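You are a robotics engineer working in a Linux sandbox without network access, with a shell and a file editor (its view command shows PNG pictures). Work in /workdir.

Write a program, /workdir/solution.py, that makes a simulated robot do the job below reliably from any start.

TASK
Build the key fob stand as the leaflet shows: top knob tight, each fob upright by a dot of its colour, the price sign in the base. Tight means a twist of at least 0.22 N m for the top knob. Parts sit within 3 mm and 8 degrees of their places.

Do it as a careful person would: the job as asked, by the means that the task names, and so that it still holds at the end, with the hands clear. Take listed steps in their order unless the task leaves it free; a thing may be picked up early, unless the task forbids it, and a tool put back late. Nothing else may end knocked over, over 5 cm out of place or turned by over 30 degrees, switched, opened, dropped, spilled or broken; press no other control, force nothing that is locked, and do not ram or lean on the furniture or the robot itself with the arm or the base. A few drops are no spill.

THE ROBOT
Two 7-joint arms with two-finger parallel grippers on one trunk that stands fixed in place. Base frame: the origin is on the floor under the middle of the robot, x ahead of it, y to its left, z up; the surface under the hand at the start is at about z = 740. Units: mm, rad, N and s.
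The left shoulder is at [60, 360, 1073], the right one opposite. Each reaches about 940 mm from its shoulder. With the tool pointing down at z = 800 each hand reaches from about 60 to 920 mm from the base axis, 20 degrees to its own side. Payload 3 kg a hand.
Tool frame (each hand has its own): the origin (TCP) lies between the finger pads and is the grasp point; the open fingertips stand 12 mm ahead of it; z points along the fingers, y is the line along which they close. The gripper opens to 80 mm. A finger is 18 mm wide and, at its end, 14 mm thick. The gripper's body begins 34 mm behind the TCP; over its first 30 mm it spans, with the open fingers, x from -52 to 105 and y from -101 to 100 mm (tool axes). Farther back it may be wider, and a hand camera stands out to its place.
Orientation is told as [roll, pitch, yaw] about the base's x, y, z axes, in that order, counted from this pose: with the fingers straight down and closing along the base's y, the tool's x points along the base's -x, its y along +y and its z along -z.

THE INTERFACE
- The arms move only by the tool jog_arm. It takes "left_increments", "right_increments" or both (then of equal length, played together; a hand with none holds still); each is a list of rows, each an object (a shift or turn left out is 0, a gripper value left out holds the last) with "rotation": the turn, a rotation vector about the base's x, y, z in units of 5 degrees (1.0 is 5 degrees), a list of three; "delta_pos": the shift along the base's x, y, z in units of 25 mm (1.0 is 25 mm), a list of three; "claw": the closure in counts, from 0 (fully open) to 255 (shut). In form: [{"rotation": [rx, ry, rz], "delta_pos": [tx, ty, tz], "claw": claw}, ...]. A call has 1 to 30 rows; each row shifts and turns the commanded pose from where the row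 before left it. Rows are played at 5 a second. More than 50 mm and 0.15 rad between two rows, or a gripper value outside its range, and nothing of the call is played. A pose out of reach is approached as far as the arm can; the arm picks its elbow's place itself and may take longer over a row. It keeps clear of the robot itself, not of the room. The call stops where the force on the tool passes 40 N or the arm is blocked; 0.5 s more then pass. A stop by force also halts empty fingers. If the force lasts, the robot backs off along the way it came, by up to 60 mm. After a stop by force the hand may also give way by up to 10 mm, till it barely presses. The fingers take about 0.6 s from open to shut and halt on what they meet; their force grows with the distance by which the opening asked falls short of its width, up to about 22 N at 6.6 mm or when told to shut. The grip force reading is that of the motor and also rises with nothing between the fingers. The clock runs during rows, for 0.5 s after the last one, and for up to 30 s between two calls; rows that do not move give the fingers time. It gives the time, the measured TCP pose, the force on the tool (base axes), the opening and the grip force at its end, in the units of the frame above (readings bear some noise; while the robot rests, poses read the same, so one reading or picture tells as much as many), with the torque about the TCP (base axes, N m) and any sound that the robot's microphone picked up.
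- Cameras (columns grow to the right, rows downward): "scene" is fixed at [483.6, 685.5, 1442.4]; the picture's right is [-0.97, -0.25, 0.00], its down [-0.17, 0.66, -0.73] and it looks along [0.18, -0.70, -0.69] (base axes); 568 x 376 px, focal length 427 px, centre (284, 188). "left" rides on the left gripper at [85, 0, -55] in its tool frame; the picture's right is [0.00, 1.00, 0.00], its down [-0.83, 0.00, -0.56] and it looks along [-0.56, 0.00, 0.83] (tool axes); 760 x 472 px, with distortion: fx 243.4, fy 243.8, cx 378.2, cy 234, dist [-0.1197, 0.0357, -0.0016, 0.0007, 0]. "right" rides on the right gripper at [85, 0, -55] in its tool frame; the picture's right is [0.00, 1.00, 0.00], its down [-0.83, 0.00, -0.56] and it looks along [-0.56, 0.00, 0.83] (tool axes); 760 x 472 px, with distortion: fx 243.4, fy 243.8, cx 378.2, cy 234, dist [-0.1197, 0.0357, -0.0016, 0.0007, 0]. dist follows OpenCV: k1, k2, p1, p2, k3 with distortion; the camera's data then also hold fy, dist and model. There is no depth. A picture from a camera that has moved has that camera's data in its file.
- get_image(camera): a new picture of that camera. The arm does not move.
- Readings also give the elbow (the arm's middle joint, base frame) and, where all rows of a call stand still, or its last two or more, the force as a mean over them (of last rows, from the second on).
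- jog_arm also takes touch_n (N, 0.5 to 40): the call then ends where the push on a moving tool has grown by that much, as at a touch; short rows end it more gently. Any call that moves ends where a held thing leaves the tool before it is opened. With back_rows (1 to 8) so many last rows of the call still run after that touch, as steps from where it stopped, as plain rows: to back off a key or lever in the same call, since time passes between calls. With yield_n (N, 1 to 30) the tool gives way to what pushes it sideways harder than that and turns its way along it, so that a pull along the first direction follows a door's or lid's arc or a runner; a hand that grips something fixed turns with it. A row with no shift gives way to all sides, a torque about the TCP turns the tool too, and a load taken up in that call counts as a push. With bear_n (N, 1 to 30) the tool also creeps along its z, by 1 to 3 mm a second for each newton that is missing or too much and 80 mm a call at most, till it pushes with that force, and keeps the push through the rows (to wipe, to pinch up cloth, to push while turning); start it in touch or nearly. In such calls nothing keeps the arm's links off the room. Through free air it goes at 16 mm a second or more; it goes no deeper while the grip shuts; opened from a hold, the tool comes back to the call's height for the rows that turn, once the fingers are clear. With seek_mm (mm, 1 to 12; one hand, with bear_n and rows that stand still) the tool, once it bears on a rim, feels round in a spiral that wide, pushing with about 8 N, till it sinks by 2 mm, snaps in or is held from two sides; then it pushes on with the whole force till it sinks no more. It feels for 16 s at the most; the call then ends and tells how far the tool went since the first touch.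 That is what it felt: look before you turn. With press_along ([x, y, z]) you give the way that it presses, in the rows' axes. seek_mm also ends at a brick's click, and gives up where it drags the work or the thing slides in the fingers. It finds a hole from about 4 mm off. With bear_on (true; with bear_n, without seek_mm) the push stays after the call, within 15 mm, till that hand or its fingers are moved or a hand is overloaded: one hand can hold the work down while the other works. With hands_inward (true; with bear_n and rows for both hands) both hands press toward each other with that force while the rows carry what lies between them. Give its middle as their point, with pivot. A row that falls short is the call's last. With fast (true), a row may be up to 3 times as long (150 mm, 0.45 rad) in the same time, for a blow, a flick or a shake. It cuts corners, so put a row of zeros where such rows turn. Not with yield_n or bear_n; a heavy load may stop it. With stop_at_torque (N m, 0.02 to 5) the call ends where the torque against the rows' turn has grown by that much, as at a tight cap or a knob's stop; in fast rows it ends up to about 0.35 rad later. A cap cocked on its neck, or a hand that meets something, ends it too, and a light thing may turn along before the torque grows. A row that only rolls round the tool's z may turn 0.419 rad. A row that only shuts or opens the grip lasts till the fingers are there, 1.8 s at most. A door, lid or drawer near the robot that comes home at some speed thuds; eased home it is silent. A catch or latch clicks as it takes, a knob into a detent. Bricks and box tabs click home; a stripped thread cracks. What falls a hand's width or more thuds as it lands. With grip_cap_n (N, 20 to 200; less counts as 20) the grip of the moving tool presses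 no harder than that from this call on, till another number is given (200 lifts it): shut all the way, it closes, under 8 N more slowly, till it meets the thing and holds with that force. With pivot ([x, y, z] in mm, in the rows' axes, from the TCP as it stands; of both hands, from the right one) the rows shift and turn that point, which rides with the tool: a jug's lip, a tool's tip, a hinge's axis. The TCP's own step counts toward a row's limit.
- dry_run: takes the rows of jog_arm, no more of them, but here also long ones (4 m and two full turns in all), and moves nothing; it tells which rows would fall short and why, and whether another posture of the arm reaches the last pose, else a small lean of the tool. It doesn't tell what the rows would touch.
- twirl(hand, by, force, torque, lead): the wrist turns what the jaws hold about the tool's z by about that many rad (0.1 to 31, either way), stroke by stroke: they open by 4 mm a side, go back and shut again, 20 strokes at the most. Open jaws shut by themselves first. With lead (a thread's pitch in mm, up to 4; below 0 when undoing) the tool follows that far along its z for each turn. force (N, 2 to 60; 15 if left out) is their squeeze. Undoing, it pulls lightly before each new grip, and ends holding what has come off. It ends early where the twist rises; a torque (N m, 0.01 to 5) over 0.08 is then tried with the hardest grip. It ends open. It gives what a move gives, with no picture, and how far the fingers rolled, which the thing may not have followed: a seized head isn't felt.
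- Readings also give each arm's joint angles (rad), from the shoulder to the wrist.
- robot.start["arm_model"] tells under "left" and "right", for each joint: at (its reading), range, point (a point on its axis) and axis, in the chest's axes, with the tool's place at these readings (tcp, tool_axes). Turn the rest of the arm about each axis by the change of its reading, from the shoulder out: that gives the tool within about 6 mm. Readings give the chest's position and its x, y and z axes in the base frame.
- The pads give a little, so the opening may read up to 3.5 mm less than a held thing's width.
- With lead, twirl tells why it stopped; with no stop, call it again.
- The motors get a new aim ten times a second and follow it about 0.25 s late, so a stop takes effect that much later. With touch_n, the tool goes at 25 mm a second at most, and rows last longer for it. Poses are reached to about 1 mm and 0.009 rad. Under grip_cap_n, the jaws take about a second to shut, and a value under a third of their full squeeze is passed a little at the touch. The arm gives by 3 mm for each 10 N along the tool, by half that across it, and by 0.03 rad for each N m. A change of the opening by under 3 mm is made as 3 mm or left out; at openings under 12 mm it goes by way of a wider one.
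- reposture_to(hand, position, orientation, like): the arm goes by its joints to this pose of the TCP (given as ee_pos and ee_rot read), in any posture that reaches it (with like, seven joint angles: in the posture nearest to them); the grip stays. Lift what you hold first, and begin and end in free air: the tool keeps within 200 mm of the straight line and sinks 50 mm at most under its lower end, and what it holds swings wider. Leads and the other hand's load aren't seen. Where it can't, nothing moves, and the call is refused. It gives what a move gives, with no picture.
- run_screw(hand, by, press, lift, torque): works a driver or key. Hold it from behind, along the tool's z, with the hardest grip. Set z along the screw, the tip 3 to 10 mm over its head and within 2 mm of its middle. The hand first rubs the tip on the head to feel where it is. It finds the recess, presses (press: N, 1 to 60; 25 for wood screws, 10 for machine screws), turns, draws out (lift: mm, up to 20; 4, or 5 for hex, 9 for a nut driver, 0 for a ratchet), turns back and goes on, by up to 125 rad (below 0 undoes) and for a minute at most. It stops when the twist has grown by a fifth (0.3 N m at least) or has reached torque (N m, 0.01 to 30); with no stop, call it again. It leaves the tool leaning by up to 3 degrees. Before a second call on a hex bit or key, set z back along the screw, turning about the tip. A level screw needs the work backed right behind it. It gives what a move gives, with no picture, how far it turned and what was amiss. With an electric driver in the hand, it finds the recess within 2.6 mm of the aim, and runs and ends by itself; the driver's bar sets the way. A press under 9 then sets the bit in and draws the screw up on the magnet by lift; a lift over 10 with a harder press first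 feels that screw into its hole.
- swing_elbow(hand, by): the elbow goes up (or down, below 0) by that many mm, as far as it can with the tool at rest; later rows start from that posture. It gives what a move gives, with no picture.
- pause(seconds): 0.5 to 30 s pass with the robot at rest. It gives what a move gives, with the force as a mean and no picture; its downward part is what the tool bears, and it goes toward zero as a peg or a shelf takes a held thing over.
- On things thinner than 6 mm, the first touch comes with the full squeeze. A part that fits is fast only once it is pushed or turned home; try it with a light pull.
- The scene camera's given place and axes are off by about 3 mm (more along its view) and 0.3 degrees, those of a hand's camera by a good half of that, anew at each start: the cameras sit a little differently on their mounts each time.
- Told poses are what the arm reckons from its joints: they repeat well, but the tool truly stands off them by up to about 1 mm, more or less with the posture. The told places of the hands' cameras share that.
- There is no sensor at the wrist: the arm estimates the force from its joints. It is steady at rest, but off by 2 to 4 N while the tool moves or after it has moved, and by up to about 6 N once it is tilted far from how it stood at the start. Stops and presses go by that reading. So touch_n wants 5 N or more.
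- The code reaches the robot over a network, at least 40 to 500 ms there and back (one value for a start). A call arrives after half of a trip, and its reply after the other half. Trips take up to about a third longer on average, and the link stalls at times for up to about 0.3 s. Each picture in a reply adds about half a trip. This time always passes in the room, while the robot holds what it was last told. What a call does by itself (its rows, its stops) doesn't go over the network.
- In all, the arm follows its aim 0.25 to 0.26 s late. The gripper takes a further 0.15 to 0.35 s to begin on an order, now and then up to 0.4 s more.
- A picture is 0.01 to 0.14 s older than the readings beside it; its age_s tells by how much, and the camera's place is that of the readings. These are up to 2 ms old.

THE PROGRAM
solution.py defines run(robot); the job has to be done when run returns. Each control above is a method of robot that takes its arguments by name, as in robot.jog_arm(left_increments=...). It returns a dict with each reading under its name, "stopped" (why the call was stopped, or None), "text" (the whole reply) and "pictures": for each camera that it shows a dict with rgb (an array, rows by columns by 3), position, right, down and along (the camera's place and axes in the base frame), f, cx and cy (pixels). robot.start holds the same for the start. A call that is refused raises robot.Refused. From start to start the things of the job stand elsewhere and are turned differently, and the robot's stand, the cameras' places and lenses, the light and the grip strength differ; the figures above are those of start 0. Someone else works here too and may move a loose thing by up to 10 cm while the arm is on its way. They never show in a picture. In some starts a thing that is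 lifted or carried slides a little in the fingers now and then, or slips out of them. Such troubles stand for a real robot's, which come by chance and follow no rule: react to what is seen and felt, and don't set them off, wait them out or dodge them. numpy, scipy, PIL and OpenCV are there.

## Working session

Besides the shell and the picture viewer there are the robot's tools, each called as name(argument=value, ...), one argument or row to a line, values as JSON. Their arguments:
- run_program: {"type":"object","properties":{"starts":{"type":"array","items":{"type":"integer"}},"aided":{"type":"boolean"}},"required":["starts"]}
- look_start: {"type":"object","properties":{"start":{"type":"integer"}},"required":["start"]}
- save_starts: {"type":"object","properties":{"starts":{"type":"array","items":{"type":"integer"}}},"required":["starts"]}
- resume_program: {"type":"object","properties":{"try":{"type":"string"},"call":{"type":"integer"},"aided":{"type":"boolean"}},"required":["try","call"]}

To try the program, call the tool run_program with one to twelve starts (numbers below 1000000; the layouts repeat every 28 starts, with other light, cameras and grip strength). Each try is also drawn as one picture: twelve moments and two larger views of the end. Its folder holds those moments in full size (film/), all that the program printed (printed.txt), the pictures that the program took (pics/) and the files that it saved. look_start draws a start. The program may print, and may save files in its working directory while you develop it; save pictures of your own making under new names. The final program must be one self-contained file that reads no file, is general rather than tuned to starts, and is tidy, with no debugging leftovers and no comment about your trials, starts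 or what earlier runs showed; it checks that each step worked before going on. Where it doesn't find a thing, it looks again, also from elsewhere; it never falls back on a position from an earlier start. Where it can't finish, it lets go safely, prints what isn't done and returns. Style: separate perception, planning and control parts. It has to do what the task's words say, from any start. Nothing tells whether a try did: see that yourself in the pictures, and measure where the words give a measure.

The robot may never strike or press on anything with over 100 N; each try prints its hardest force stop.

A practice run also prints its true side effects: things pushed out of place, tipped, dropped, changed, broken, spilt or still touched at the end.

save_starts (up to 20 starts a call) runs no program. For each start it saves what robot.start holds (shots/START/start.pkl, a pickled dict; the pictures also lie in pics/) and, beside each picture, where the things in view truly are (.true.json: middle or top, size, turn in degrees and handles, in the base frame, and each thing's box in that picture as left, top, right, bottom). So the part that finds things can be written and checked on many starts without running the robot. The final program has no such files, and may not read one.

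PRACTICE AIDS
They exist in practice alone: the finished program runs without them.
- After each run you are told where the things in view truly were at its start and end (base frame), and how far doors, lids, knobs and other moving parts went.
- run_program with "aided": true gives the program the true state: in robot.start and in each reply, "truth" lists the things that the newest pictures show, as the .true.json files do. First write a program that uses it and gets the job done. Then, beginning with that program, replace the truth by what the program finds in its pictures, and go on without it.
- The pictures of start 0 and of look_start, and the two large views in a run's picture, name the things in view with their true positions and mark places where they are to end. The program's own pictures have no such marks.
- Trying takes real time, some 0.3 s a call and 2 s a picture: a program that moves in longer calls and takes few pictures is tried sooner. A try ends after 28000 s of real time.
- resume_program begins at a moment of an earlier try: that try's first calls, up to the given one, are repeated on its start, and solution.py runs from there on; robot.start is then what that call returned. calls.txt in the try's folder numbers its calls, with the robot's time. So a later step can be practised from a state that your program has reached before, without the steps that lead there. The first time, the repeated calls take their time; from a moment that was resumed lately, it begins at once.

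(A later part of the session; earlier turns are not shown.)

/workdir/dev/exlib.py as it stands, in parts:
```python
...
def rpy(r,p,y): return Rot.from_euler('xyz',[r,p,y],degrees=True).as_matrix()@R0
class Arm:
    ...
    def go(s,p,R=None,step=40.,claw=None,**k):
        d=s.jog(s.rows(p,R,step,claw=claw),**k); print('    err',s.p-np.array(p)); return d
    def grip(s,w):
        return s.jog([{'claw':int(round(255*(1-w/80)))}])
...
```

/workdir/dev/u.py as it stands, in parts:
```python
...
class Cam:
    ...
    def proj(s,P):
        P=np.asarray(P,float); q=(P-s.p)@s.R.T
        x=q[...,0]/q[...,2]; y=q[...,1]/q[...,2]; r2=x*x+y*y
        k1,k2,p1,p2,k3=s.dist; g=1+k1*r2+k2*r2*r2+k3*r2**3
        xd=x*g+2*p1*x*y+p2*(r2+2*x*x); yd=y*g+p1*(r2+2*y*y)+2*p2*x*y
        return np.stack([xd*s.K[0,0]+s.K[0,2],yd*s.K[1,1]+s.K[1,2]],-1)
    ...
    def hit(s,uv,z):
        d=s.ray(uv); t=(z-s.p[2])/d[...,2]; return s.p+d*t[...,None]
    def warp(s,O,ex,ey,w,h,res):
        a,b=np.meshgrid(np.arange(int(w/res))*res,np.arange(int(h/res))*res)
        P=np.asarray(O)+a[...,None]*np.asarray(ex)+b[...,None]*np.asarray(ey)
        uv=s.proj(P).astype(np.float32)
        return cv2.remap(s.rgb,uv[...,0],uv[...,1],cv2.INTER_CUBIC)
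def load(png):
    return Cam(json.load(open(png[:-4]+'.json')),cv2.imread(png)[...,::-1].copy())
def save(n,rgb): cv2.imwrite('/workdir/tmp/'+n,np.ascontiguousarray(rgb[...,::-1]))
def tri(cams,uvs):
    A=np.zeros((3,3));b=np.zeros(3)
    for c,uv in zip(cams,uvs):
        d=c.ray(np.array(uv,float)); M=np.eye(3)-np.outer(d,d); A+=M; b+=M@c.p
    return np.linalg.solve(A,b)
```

View /workdir/tmp/a.png

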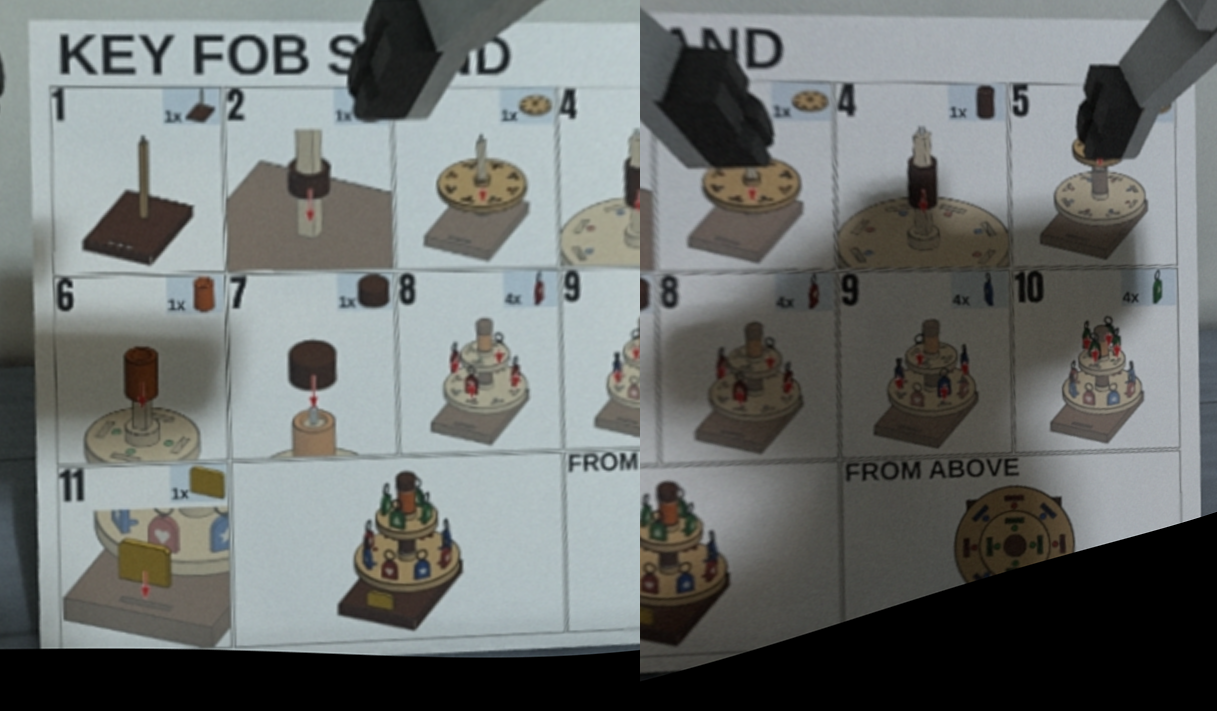

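View /workdir/tmp/b.png

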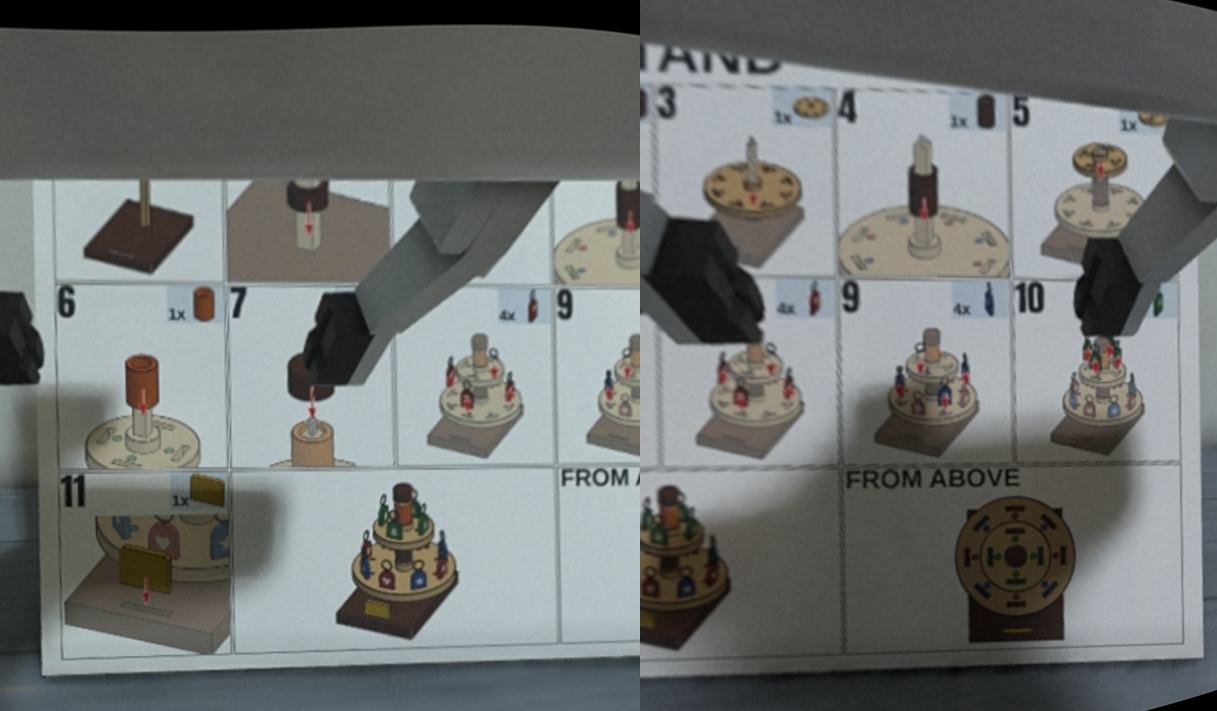

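```bash
cd /workdir/dev; python3 - <<'E'
from u import *
for n in ['018_left','031_right','033_right','036_right','039_right']:
    c=load(f'../runs/004_start3/pics/{n}.png'); g=(255*(c.rgb/255.)**0.7).astype(np.uint8); save(n+'.png',cv2.resize(g[:430],None,fx=2,fy=2,interpolation=cv2.INTER_CUBIC))
E
```

```text
(no output)
```

View /workdir/tmp/018_left.png

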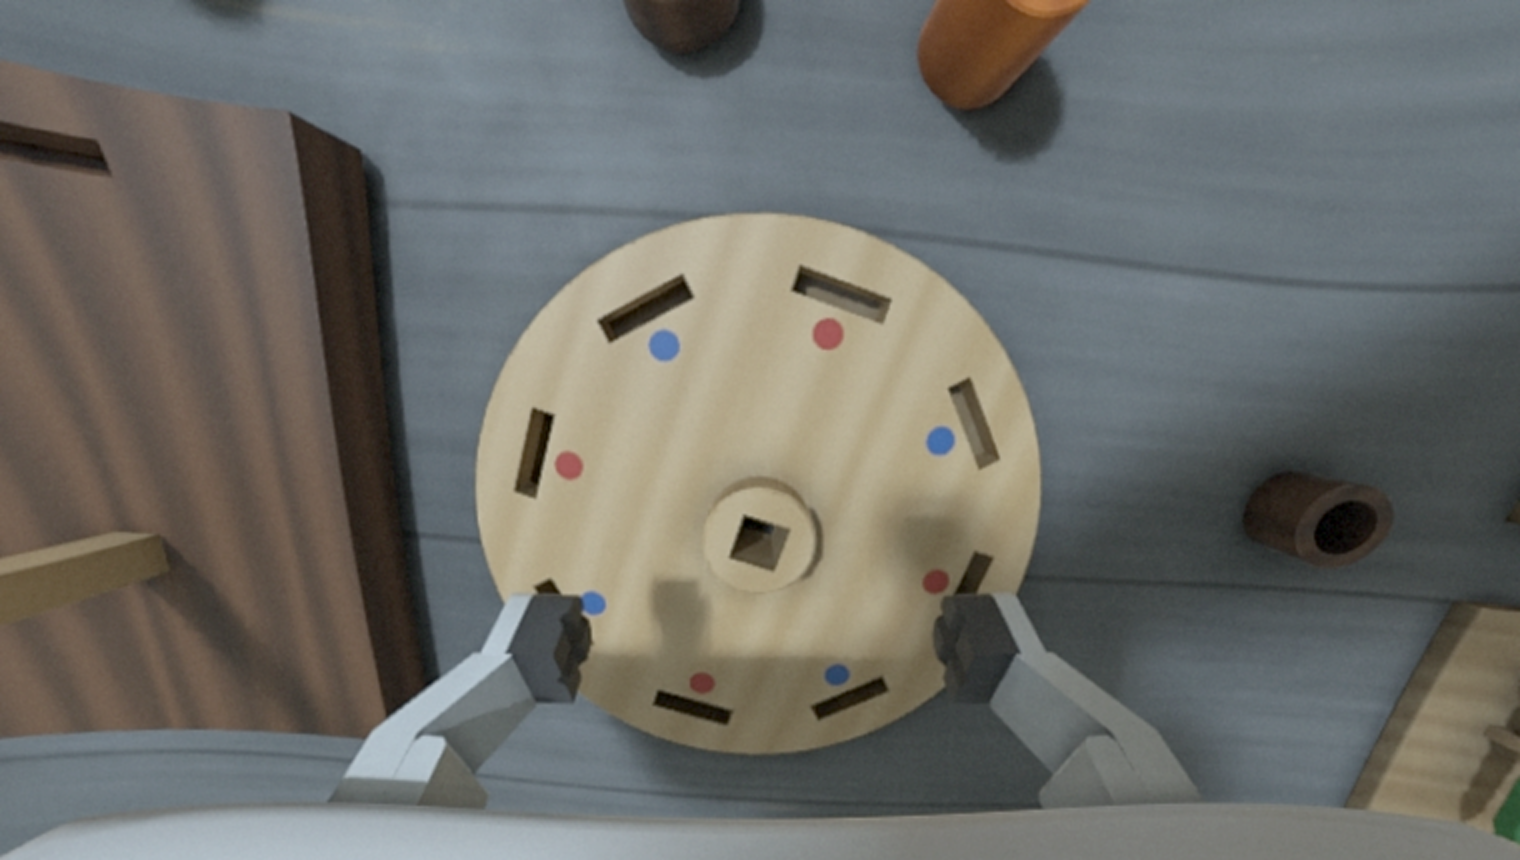

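View /workdir/tmp/031_right.png

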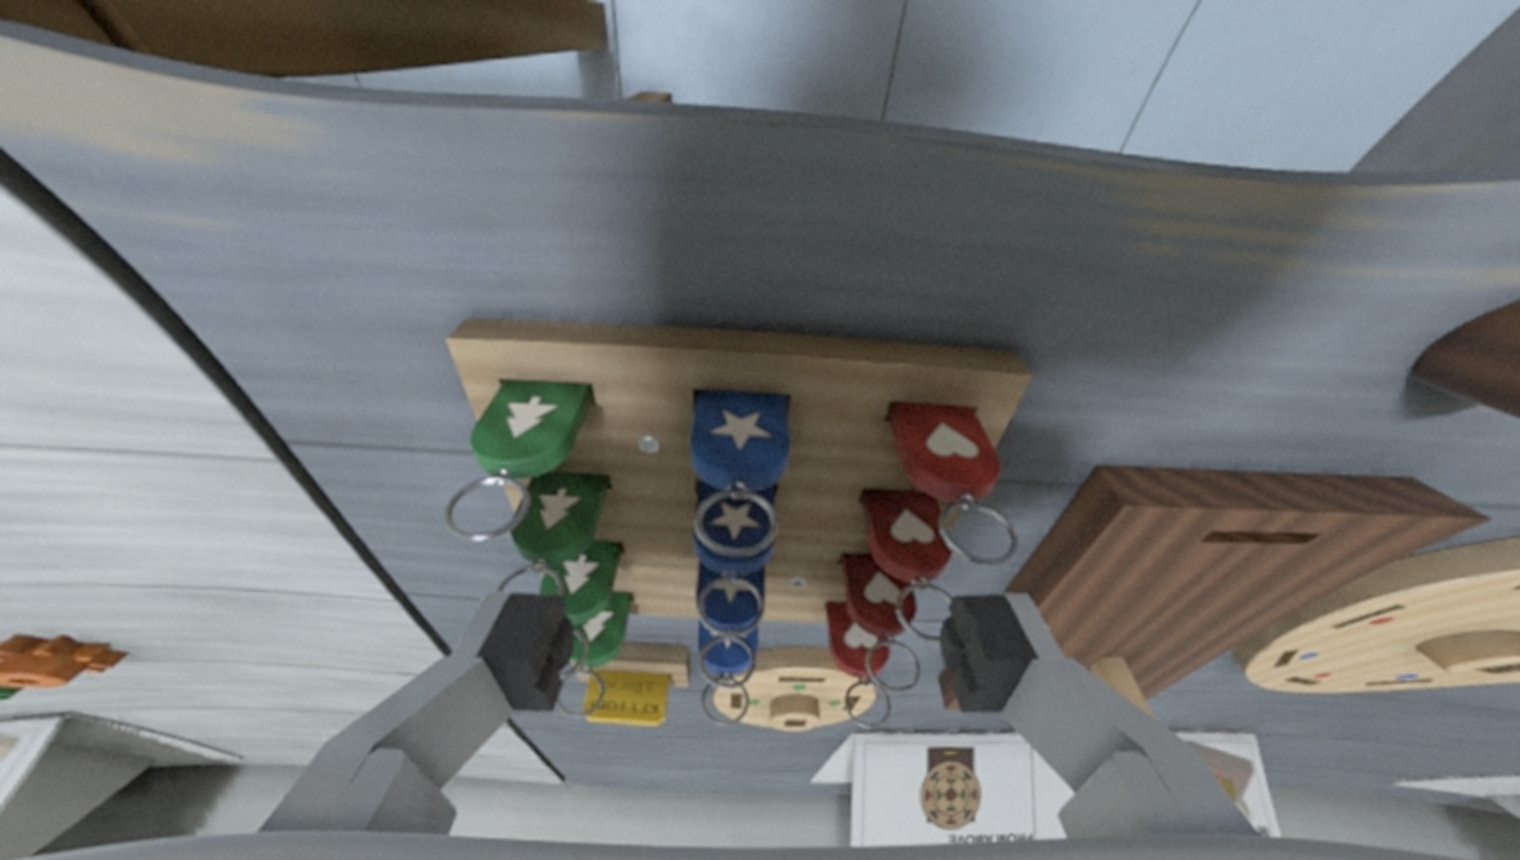

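View /workdir/tmp/033_right.png

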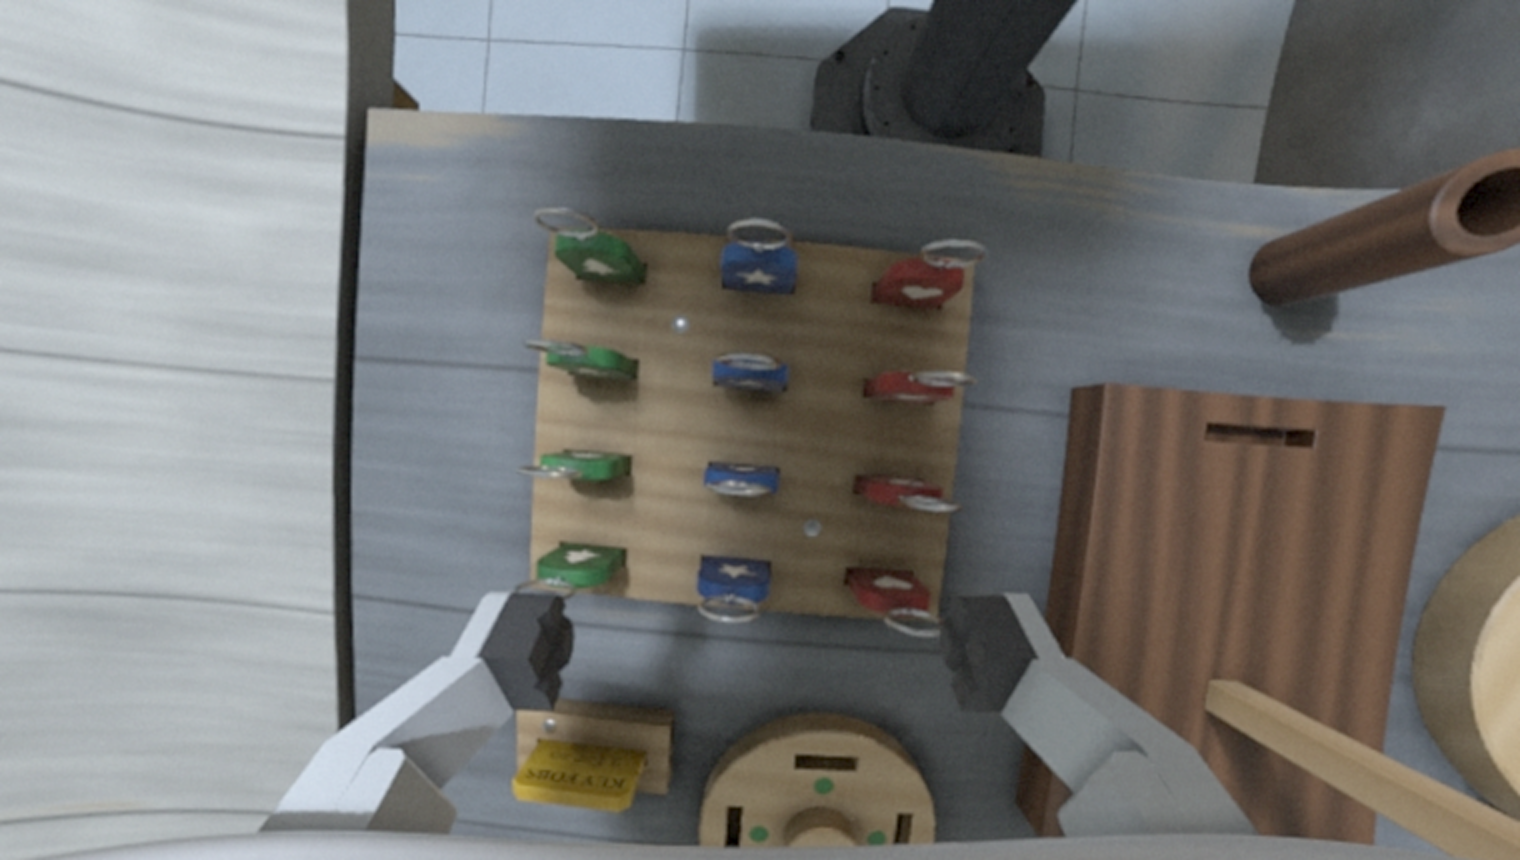

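View /workdir/tmp/036_right.png

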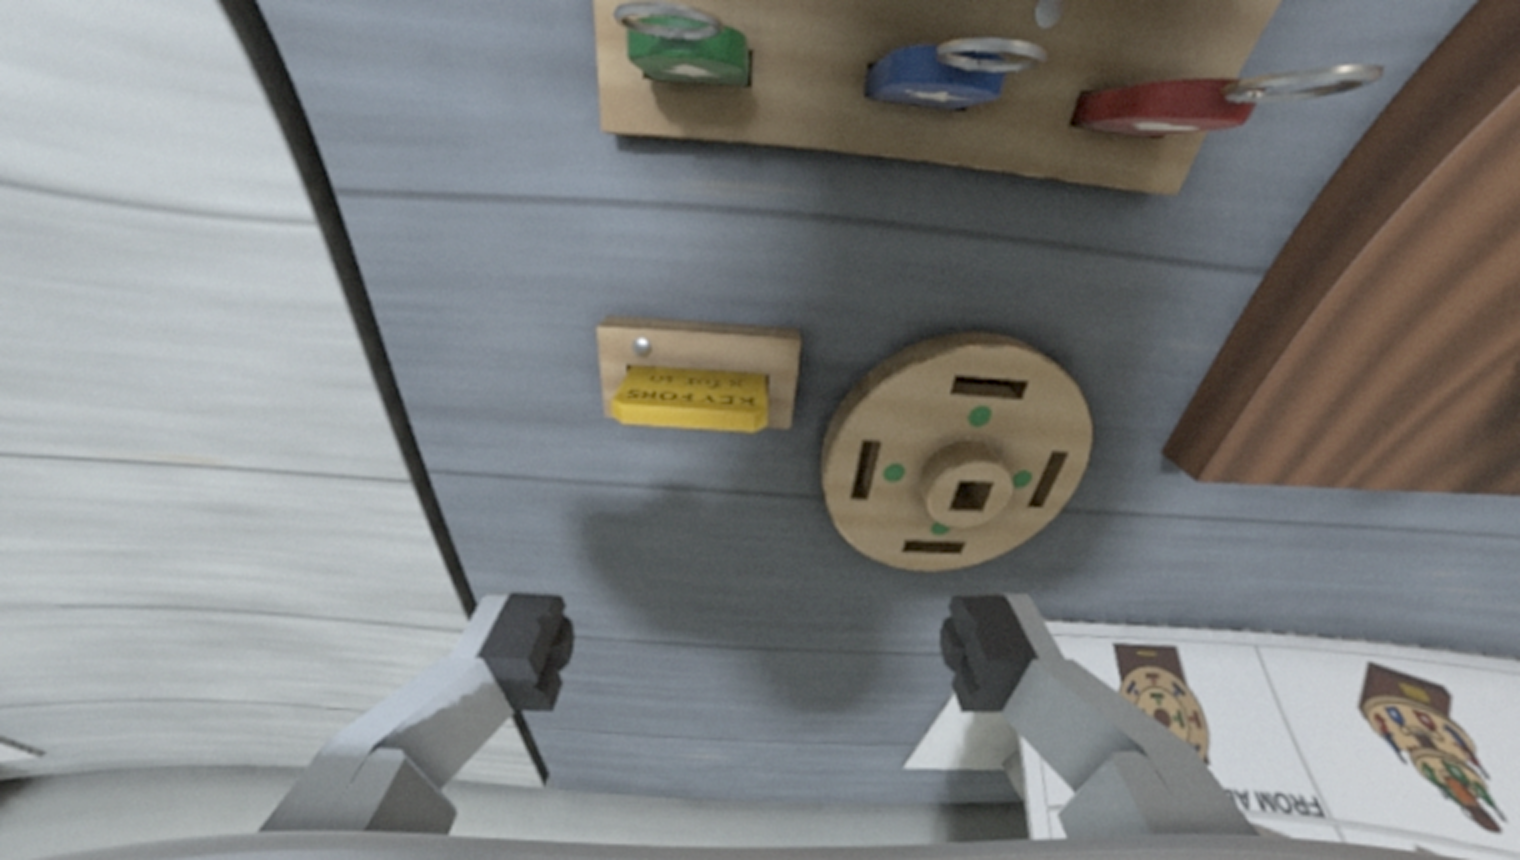

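View /workdir/tmp/039_right.png

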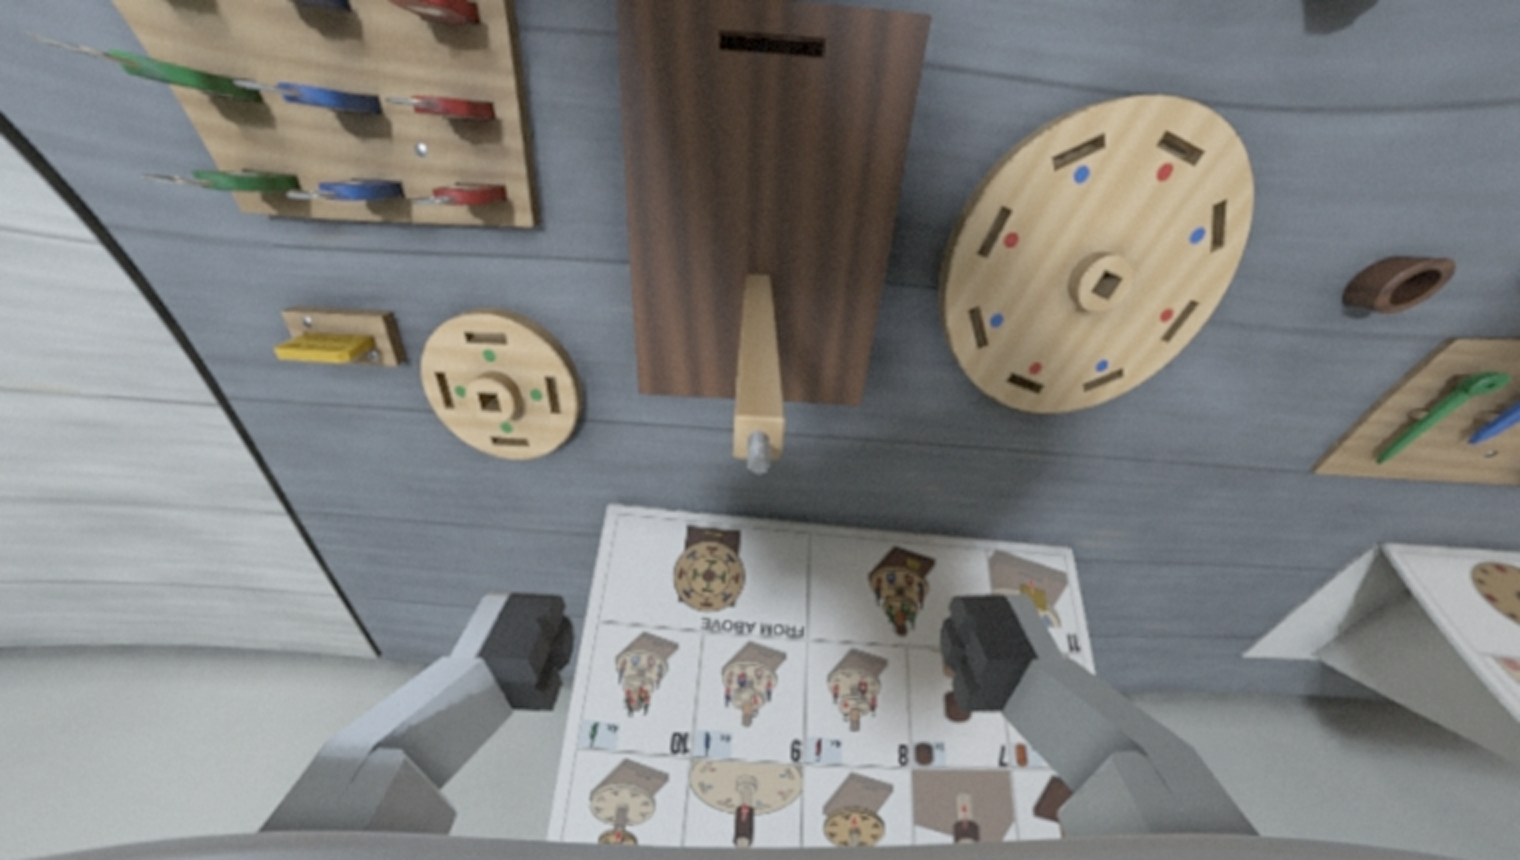

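```bash
cd /workdir/dev; python3 - <<'E'
from u import *
C={n[:3]:load(f'../runs/004_start3/pics/{n}.png') for n in ['018_left','031_right','033_right','036_right','039_right']}
def T(*a):
    cams=[C[a[i]] for i in range(0,len(a),2)]; uvs=[(np.array(a[i+1],float)-0.5)/2 for i in range(0,len(a),2)]
    P=tri(cams,uvs); return P,[np.round(c.proj(P)-u,1) for c,u in zip(cams,uvs)]
def H(n,uv,z): return C[n].hit((np.array(uv,float)-0.5)/2,z)
print('dots large')
for a,b in (((828,334),(1165,172)),((664,346),(1081,175)),((568,466),(1011,240)),((940,441),(1198,236)),((936,582),(1166,315)),((702,683),(1035,368))):
    print(T('018',a,'039',b))
print('hub',T('018',(760,543),'039',(1106,285)))
print('small dots')
for a,b in (((980,416),(489,356)),((894,472),(460,392)),((1022,479),(536,396))): print(T('036',a,'039',b))
print(T('036',(980,416),'033',(823,786)))
print('base slot',T('033',(1207,423),'039',(719,32)),T('033',(1315,431),'039',(826,36)),T('031',(1202,543),'033',(1205,440)))
print('base corner',T('031',(1123,505),'033',(1106,384)),T('031',(1490,518),'033',(1444,406),'039',(930,15)))
print('rack',T('031',(446,338),'033',(549,228)),T('033',(938,618),'036',(1178,196),'039',(532,228)))
print('sign',T('033',(513,785),'036',(613,410)),T('033',(632,803),'036',(768,420)))
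print('holder',T('033',(673,722),'036',(800,338),'039',(386,315)))
E
```

```text
dots large
(array([634.06, 120.31, 759.86]), [array([ 0.3, -3.6]), array([-0.9,  2. ])])
(array([637.41,  73.33, 756.34]), [array([ 0. , -3.2]), array([-0.6,  1.8])])
(array([673.69,  41.46, 755.73]), [array([-0.3, -2.1]), array([-0.1,  1.2])])
(array([664.61, 152.2 , 766.22]), [array([-0.2, -1.3]), array([-0.1,  0.7])])
(array([712.12, 157.52, 762.04]), [array([0.3, 0.6]), array([-0.1, -0.3])])
(array([753.94,  80.91, 756.12]), [array([0.1, 0.4]), array([-0.1, -0.2])])
hub (array([693.3 , 100.88, 771.69]), [array([-0.2, -0.7]), array([0. , 0.3])])
small dots
(array([ 744.38, -292.13,  759.09]), [array([ 0. , -0.1]), array([-0. ,  0.1])])
(array([ 770.38, -321.95,  759.06]), [array([-0.,  0.]), array([ 0., -0.])])
(array([ 774.18, -266.01,  759.41]), [array([-0. ,  0.2]), array([ 0. , -0.1])])
(array([ 742.71, -294.02,  764.1 ]), [array([0.7, 1.1]), array([-0.6, -1. ])])
base slot (array([ 579.08, -130.14,  768.23]), [array([ 0.2, -0.7]), array([-0.1,  0.8])]) (array([581.38, -79.19, 768.33]), [array([ 0.8, -1.7]), array([-0.3,  1.9])]) (array([ 587.01, -127.52,  764.97]), [array([0.1, 0. ]), array([-0.1,  0. ])])
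base corner (array([ 563.8 , -175.81,  763.03]), [array([1.1, 0.3]), array([-1. ,  0.3])]) (array([571.21, -28.99, 766.16]), [array([0.6, 1.4]), array([-2.7, -1.4]), array([0.5, 0.9])])
rack (array([ 497.19, -413.87,  752.54]), [array([-0.6,  0. ]), array([0.4, 0.2])]) (array([ 666.31, -243.92,  757.42]), [array([-0.5, -0.2]), array([ 0.7, -0.1]), array([0.1, 0.1])])
sign (array([ 725.96, -421.64,  790.1 ]), [array([-0., -0.]), array([0.1, 0. ])]) (array([ 730.51, -373.72,  790.18]), [array([-0.8, -1.1]), array([1.1, 1.3])])
holder (array([ 717.01, -362.  ,  752.85]), [array([ 0.4, -1.9]), array([0.5, 0.5]), array([-0.5,  1. ])])
```

```bash
cd /workdir/dev; cat > ex2.py <<'E'
LOG=[]
def run(robot):
    L=Arm(robot,'left'); Rr=Arm(robot,'right')
    def pic(a,tag):
        d=a.pic(); p=d['pictures'][a.side]
        LOG.append(dict(tag=tag,side=a.side,pic=p,Lp=L.p,LR=L.R,Rp=Rr.p,RR=Rr.R,q=a.q,w=a.w))
    L.go([520,120,1050])
    Rr.go([520,-300,1100],rpy(0,-45,90))
    R=rpy(0,-45,90)
    Rr.go(np.array([520,-150,1100])-R@np.array([85.,0,-55]),R); pic(Rr,'side')
    L.grip(30); pic(Rr,'side30')
    L.go([520,60,1050],rpy(0,0,-90)); pic(Rr,'back')
    L.go([520,60,1050],rpy(0,0,0)+0) if 0 else None
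    L.go([520,120,1050],rpy(0,0,-45)); pic(Rr,'diag')
    L.go([520,120,1050],rpy(0,0,45)); pic(Rr,'diag2')
    L.go([520,120,1050],rpy(0,0,90)); pic(Rr,'front')
    L.go([560,250,1050],rpy(0,0,0),claw=0)
    Rr.go([520,-300,1100],rpy(0,0,0))
    # calibration set over the large tier
    L.go([696,130,1000],rpy(0,0,0))
    for z in (980,):
        for yaw in (-180,-135,-90,-45,0,45,90):
            if yaw==-180: L.go([696,99,z],rpy(0,0,-90))
            L.go([696,99,z],rpy(0,0,yaw)); pic(L,'cal')
    L.go([696,99,980],rpy(0,0,0))
    for z in (900,850,800,785):
        L.go([696,99,z],rpy(0,0,0)); pic(L,'cal')
    L.go([696,99,850],rpy(0,0,0))
    L.go([696,99,850],rpy(0,25,0)); pic(L,'cal')
    L.go([696,99,870],rpy(0,-25,0)); pic(L,'cal')
    L.go([696,99,900],rpy(-20,0,0)); pic(L,'cal')
    L.go([696,99,900],rpy(0,0,0))
    L.go([560,99,850],rpy(0,0,0)); pic(L,'knob')
    L.go([540,160,850],rpy(0,0,0)); pic(L,'knob')
    L.go([698,300,830],rpy(0,0,0)); pic(L,'short')
    L.go([600,300,1000],rpy(0,0,0))
    Rr.go([760,-380,950],rpy(0,0,90))
    Rr.go([740,-400,850],rpy(0,0,170)); pic(Rr,'signback')
    Rr.go([700,-400,1000],rpy(0,0,90))
    pickle.dump(LOG,open('log.pkl','wb'))
E
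cat exlib.py ex2.py > ../solution.py
```

```text
(no output)
```

run_program(
  starts=[3],
)

```text
start 3: the program ran to its end; ended at 93 s after 60 calls; force stops 0; side effects: none; picture: runs/005_start3/film.png
truly, at the start (base frame, mm): stand base middle [674.0, -111.0, 847.0], turned -93.0 degrees; short sleeve middle [698.0, 306.0, 750.0], turned 176.0 degrees; long sleeve middle [508.0, -76.0, 767.0], turned -50.0 degrees; orange sleeve middle [548.0, 163.0, 762.0], turned -111.0 degrees; large tier middle [696.0, 99.0, 755.0], turned -19.0 degrees; small tier middle [776.0, -295.0, 755.0], turned -94.0 degrees; red key fob middle [530.0, -263.0, 778.0], turned -94.0 degrees; blue key fob middle [525.0, -325.0, 778.0], turned -94.0 degrees; red key fob middle [570.0, -266.0, 778.0], turned -94.0 degrees; blue key fob middle [565.0, -328.0, 778.0], turned -94.0 degrees; red key fob middle [610.0, -269.0, 778.0], turned -94.0 degrees; blue key fob middle [605.0, -331.0, 778.0], turned -94.0 degrees; red key fob middle [649.0, -272.0, 778.0], turned -94.0 degrees; blue key fob middle [645.0, -334.0, 778.0], turned -94.0 degrees; green key fob middle [520.0, -387.0, 778.0], turned -94.0 degrees; green key fob middle [560.0, -390.0, 778.0], turned -94.0 degrees
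truly, at the end (base frame, mm): stand base middle [674.0, -111.0, 847.0], turned -93.0 degrees; short sleeve middle [698.0, 306.0, 750.0], turned 176.0 degrees; long sleeve middle [508.0, -76.0, 767.0], turned -50.0 degrees; orange sleeve middle [548.0, 163.0, 762.0], turned -111.0 degrees; large tier middle [696.0, 99.0, 755.0], turned -19.0 degrees; small tier middle [776.0, -295.0, 755.0], turned -94.0 degrees; red key fob middle [530.0, -263.0, 778.0], turned -94.0 degrees; blue key fob middle [525.0, -325.0, 778.0], turned -94.0 degrees; red key fob middle [570.0, -266.0, 778.0], turned -94.0 degrees; blue key fob middle [565.0, -328.0, 778.0], turned -94.0 degrees; red key fob middle [610.0, -269.0, 778.0], turned -94.0 degrees; blue key fob middle [605.0, -331.0, 778.0], turned -94.0 degrees; red key fob middle [649.0, -272.0, 778.0], turned -94.0 degrees; blue key fob middle [645.0, -334.0, 778.0], turned -94.0 degrees; green key fob middle [520.0, -387.0, 778.0], turned -94.0 degrees; green key fob middle [560.0, -390.0, 778.0], turned -94.0 degrees
2 -0.4  1. ] T [ 0.12 -0.1  -0.05] w 79.8 g 0.2 stop None [] 0.6s
    err [ 0.3 -0.6  0.9]
pic 0.8s
left t 61.1 p [696.5  99.8 850. ] rot [-0.29  0.11  0.  ] F [-0.9 -0.5  1.6] T [ 0.14 -0.08  0.01] w 79.8 g 0.0 stop None [] 0.7s
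    err [0.5 0.8 0. ]
pic 0.7s
left t 62.8 p [695.7  98.2 799.5] rot [ 0.29 -0.29  0.  ] F [ 0.8 -0.9  1.8] T [0.04 0.09 0.05] w 79.8 g 0.0 stop None [] 0.8s
    err [-0.3 -0.8 -0.5]
pic 0.7s
left t 64.2 p [696.2  99.  785. ] rot [-0.23  0.23  0.  ] F [-0.2  1.1  1.4] T [-0.17  0.06 -0.03] w 79.8 g 0.0 stop None [] 0.7s
    err [0.2 0.  0. ]
pic 0.7s
left t 65.9 p [695.6 100.  849.7] rot [-0.11 -0.17  0.  ] F [1.2 0.5 0.7] T [-0.05  0.21  0.  ] w 79.8 g 0.1 stop None [] 0.7s
    err [-0.4  1.  -0.3]
left t 67.6 p [695.8  98.5 850.2] rot [ 0.23 24.92 -0.11] F [1.4 0.4 0.7] T [ 0.15  0.24 -0.03] w 79.8 g 0.1 stop None [] 1.0s
    err [-0.2 -0.5  0.2]
pic 0.7s
left t 70.3 p [696.4  99.5 870.4] rot [ -0.29 -24.98   0.29] F [-0.4  0.5  0.8] T [-0.13  0.    0.  ] w 79.8 g 0.0 stop None [] 1.2s
    err [0.4 0.5 0.4]
pic 0.7s
left t 72.6 p [695.4  98.8 899.5] rot [-20.23   0.    -0.17] F [-0.1 -1.5 -0.6] T [ 0.1  -0.02  0.04] w 79.8 g 0.0 stop None [] 1.2s
    err [-0.6 -0.2 -0.5]
pic 0.7s
left t 74.4 p [696.2  99.6 900.9] rot [0.4  0.23 0.11] F [-0.3 -0.1  0.1] T [-0.01  0.1  -0.08] w 79.8 g 0.1 stop None [] 0.9s
    err [0.2 0.6 0.9]
left t 76.0 p [559.3  98.6 849.5] rot [ 0.   -0.4   0.11] F [ 1.4 -0.2  1.1] T [-0.08  0.24 -0.1 ] w 79.8 g 0.0 stop None [] 1.0s
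    err [-0.7 -0.4 -0.5]
pic 0.7s
left t 77.7 p [540.  160.5 850.5] rot [-0.23  0.23 -0.52] F [ 0.4 -1.2  0. ] T [ 0.22  0.11 -0.01] w 79.8 g 0.0 stop None [] 0.7s
    err [0.  0.5 0.5]
pic 0.6s
left t 80.2 p [698.6 300.  829.4] rot [0.11 0.17 0.17] F [-0.1 -2.2  0.7] T [0.19 0.11 0.01] w 79.8 g 0.0 stop None [] 1.1s
    err [ 0.6  0.  -0.6]
pic 0.6s
left t 82.4 p [600.  299.5 999.2] rot [ 0.23 -0.11  0.29] F [ 1.6  1.2 -0.8] T [-0.16  0.19  0.01] w 79.8 g 0.0 stop None [] 1.0s
    err [ 0.  -0.5 -0.8]
right t 85.8 p [ 760.4 -379.5  948.9] rot [ 0.11  0.11 90.3 ] F [ 0.3  1.3 -0.8] T [-0.2   0.15 -0.03] w 80.0 g 0.1 stop None [] 1.8s
    err [ 0.4  0.5 -1.1]
right t 88.8 p [ 739.7 -400.6  850.6] rot [  0.    -0.11 170.  ] F [ 0.9  1.2 -0.5] T [-0.09  0.25 -0.03] w 80.0 g 0.1 stop None [] 1.5s
    err [-0.3 -0.6  0.6]
pic 0.7s
right t 92.4 p [ 699.9 -399.3  999.1] rot [-0.11  0.11 89.78] F [0.  1.  0.4] T [-0.01  0.19 -0.04] w 80.0 g 0.0 stop None [] 1.7s
    err [-0.1  0.7 -0.9]
```

```bash
cd /workdir/dev; python3 - <<'E'
from u import *
from scipy.spatial.transform import Rotation as Rot
LOG=pickle.load(open('../runs/005_start3/log.pkl','rb'))
for e in LOG:
    c=Cam(e['pic']); p,R=(e['Lp'],e['LR']) if e['side']=='left' else (e['Rp'],e['RR'])
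    if e['tag'] in('side','cal','signback'): print(e['tag'],e['side'],R.T@(c.p-p),np.round((c.R@R).ravel(),4))
ims=[]
for e in LOG[:6]:
    c=Cam(e['pic']); p,R=e['Lp'],e['LR']
    if e['tag'] in ('side','side30'): ex=R[:,0]
    elif e['tag'] in('back','front'): ex=R[:,1]
    else: ex=np.array([-1.,0,0])
    if e['tag']=='side30': continue
    res=0.5
    im=c.warp(p-ex*150-R[:,2]*230,ex,R[:,2],300,260,res); im=(255*(im/255.)**0.6).astype(np.uint8)
    for a in range(-150,151,50): cv2.line(im,(int((a+150)/res),0),(int((a+150)/res),999),(255,0,0),1)
    for b in range(-200,1,50): cv2.line(im,(0,int((b+230)/res)),(999,int((b+230)/res)),(255,0,0),1)
    ims.append(im)
ims.append(np.zeros_like(ims[0]))
save('a.png',np.vstack([np.hstack(ims[:3]),np.hstack(ims[3:])]))
k=[Cam(e['pic']).rgb for e in LOG if e['tag'] in('knob','short','signback')]
save('b.png',(255*(np.vstack([np.hstack(k[:2]),np.hstack(k[2:])])/255.)**0.7).astype(np.uint8))
E
```

```text
side right [ 85.71   1.11 -56.09] [ 0.    1.    0.   -0.83  0.   -0.56 -0.56  0.    0.83]
cal left [ 85.58   0.4  -54.94] [-0.    1.    0.   -0.83  0.   -0.56 -0.56 -0.    0.83]
cal left [ 85.33   1.47 -54.82] [-0.    1.    0.   -0.83 -0.   -0.56 -0.56 -0.    0.83]
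cal left [ 85.3    0.76 -54.8 ] [-0.    1.   -0.   -0.83 -0.   -0.56 -0.56 -0.    0.83]
cal left [ 85.34   1.08 -54.71] [-0.    1.   -0.   -0.83 -0.   -0.56 -0.56 -0.    0.83]
cal left [ 85.1    1.54 -55.  ] [-0.    1.    0.   -0.83 -0.   -0.56 -0.56 -0.    0.83]
cal left [ 85.47   1.2  -54.73] [-0.    1.    0.   -0.83 -0.   -0.56 -0.56 -0.    0.83]
cal left [ 85.88   1.13 -54.74] [-0.    1.    0.   -0.83 -0.   -0.56 -0.56 -0.    0.83]
cal left [ 85.06   1.08 -54.64] [-0.    1.   -0.   -0.83 -0.   -0.56 -0.56  0.    0.83]
cal left [ 85.81   0.63 -54.73] [-0.    1.   -0.   -0.83 -0.   -0.56 -0.56  0.    0.83]
cal left [ 85.53   0.77 -54.53] [-0.    1.   -0.   -0.83 -0.   -0.56 -0.56  0.    0.83]
cal left [ 85.62   1.98 -54.97] [-0.    1.   -0.   -0.83 -0.   -0.56 -0.56  0.    0.83]
cal left [ 85.58   1.11 -54.84] [ 0.    1.   -0.   -0.83  0.   -0.56 -0.56  0.    0.83]
cal left [ 85.78   1.13 -54.32] [-0.    1.   -0.   -0.83 -0.   -0.56 -0.56  0.    0.83]
cal left [ 85.56   0.61 -54.58] [ 0.    1.   -0.   -0.83 -0.   -0.56 -0.56  0.    0.83]
signback right [ 85.76   1.51 -55.67] [-0.    1.    0.   -0.83 -0.   -0.56 -0.56 -0.    0.83]
```

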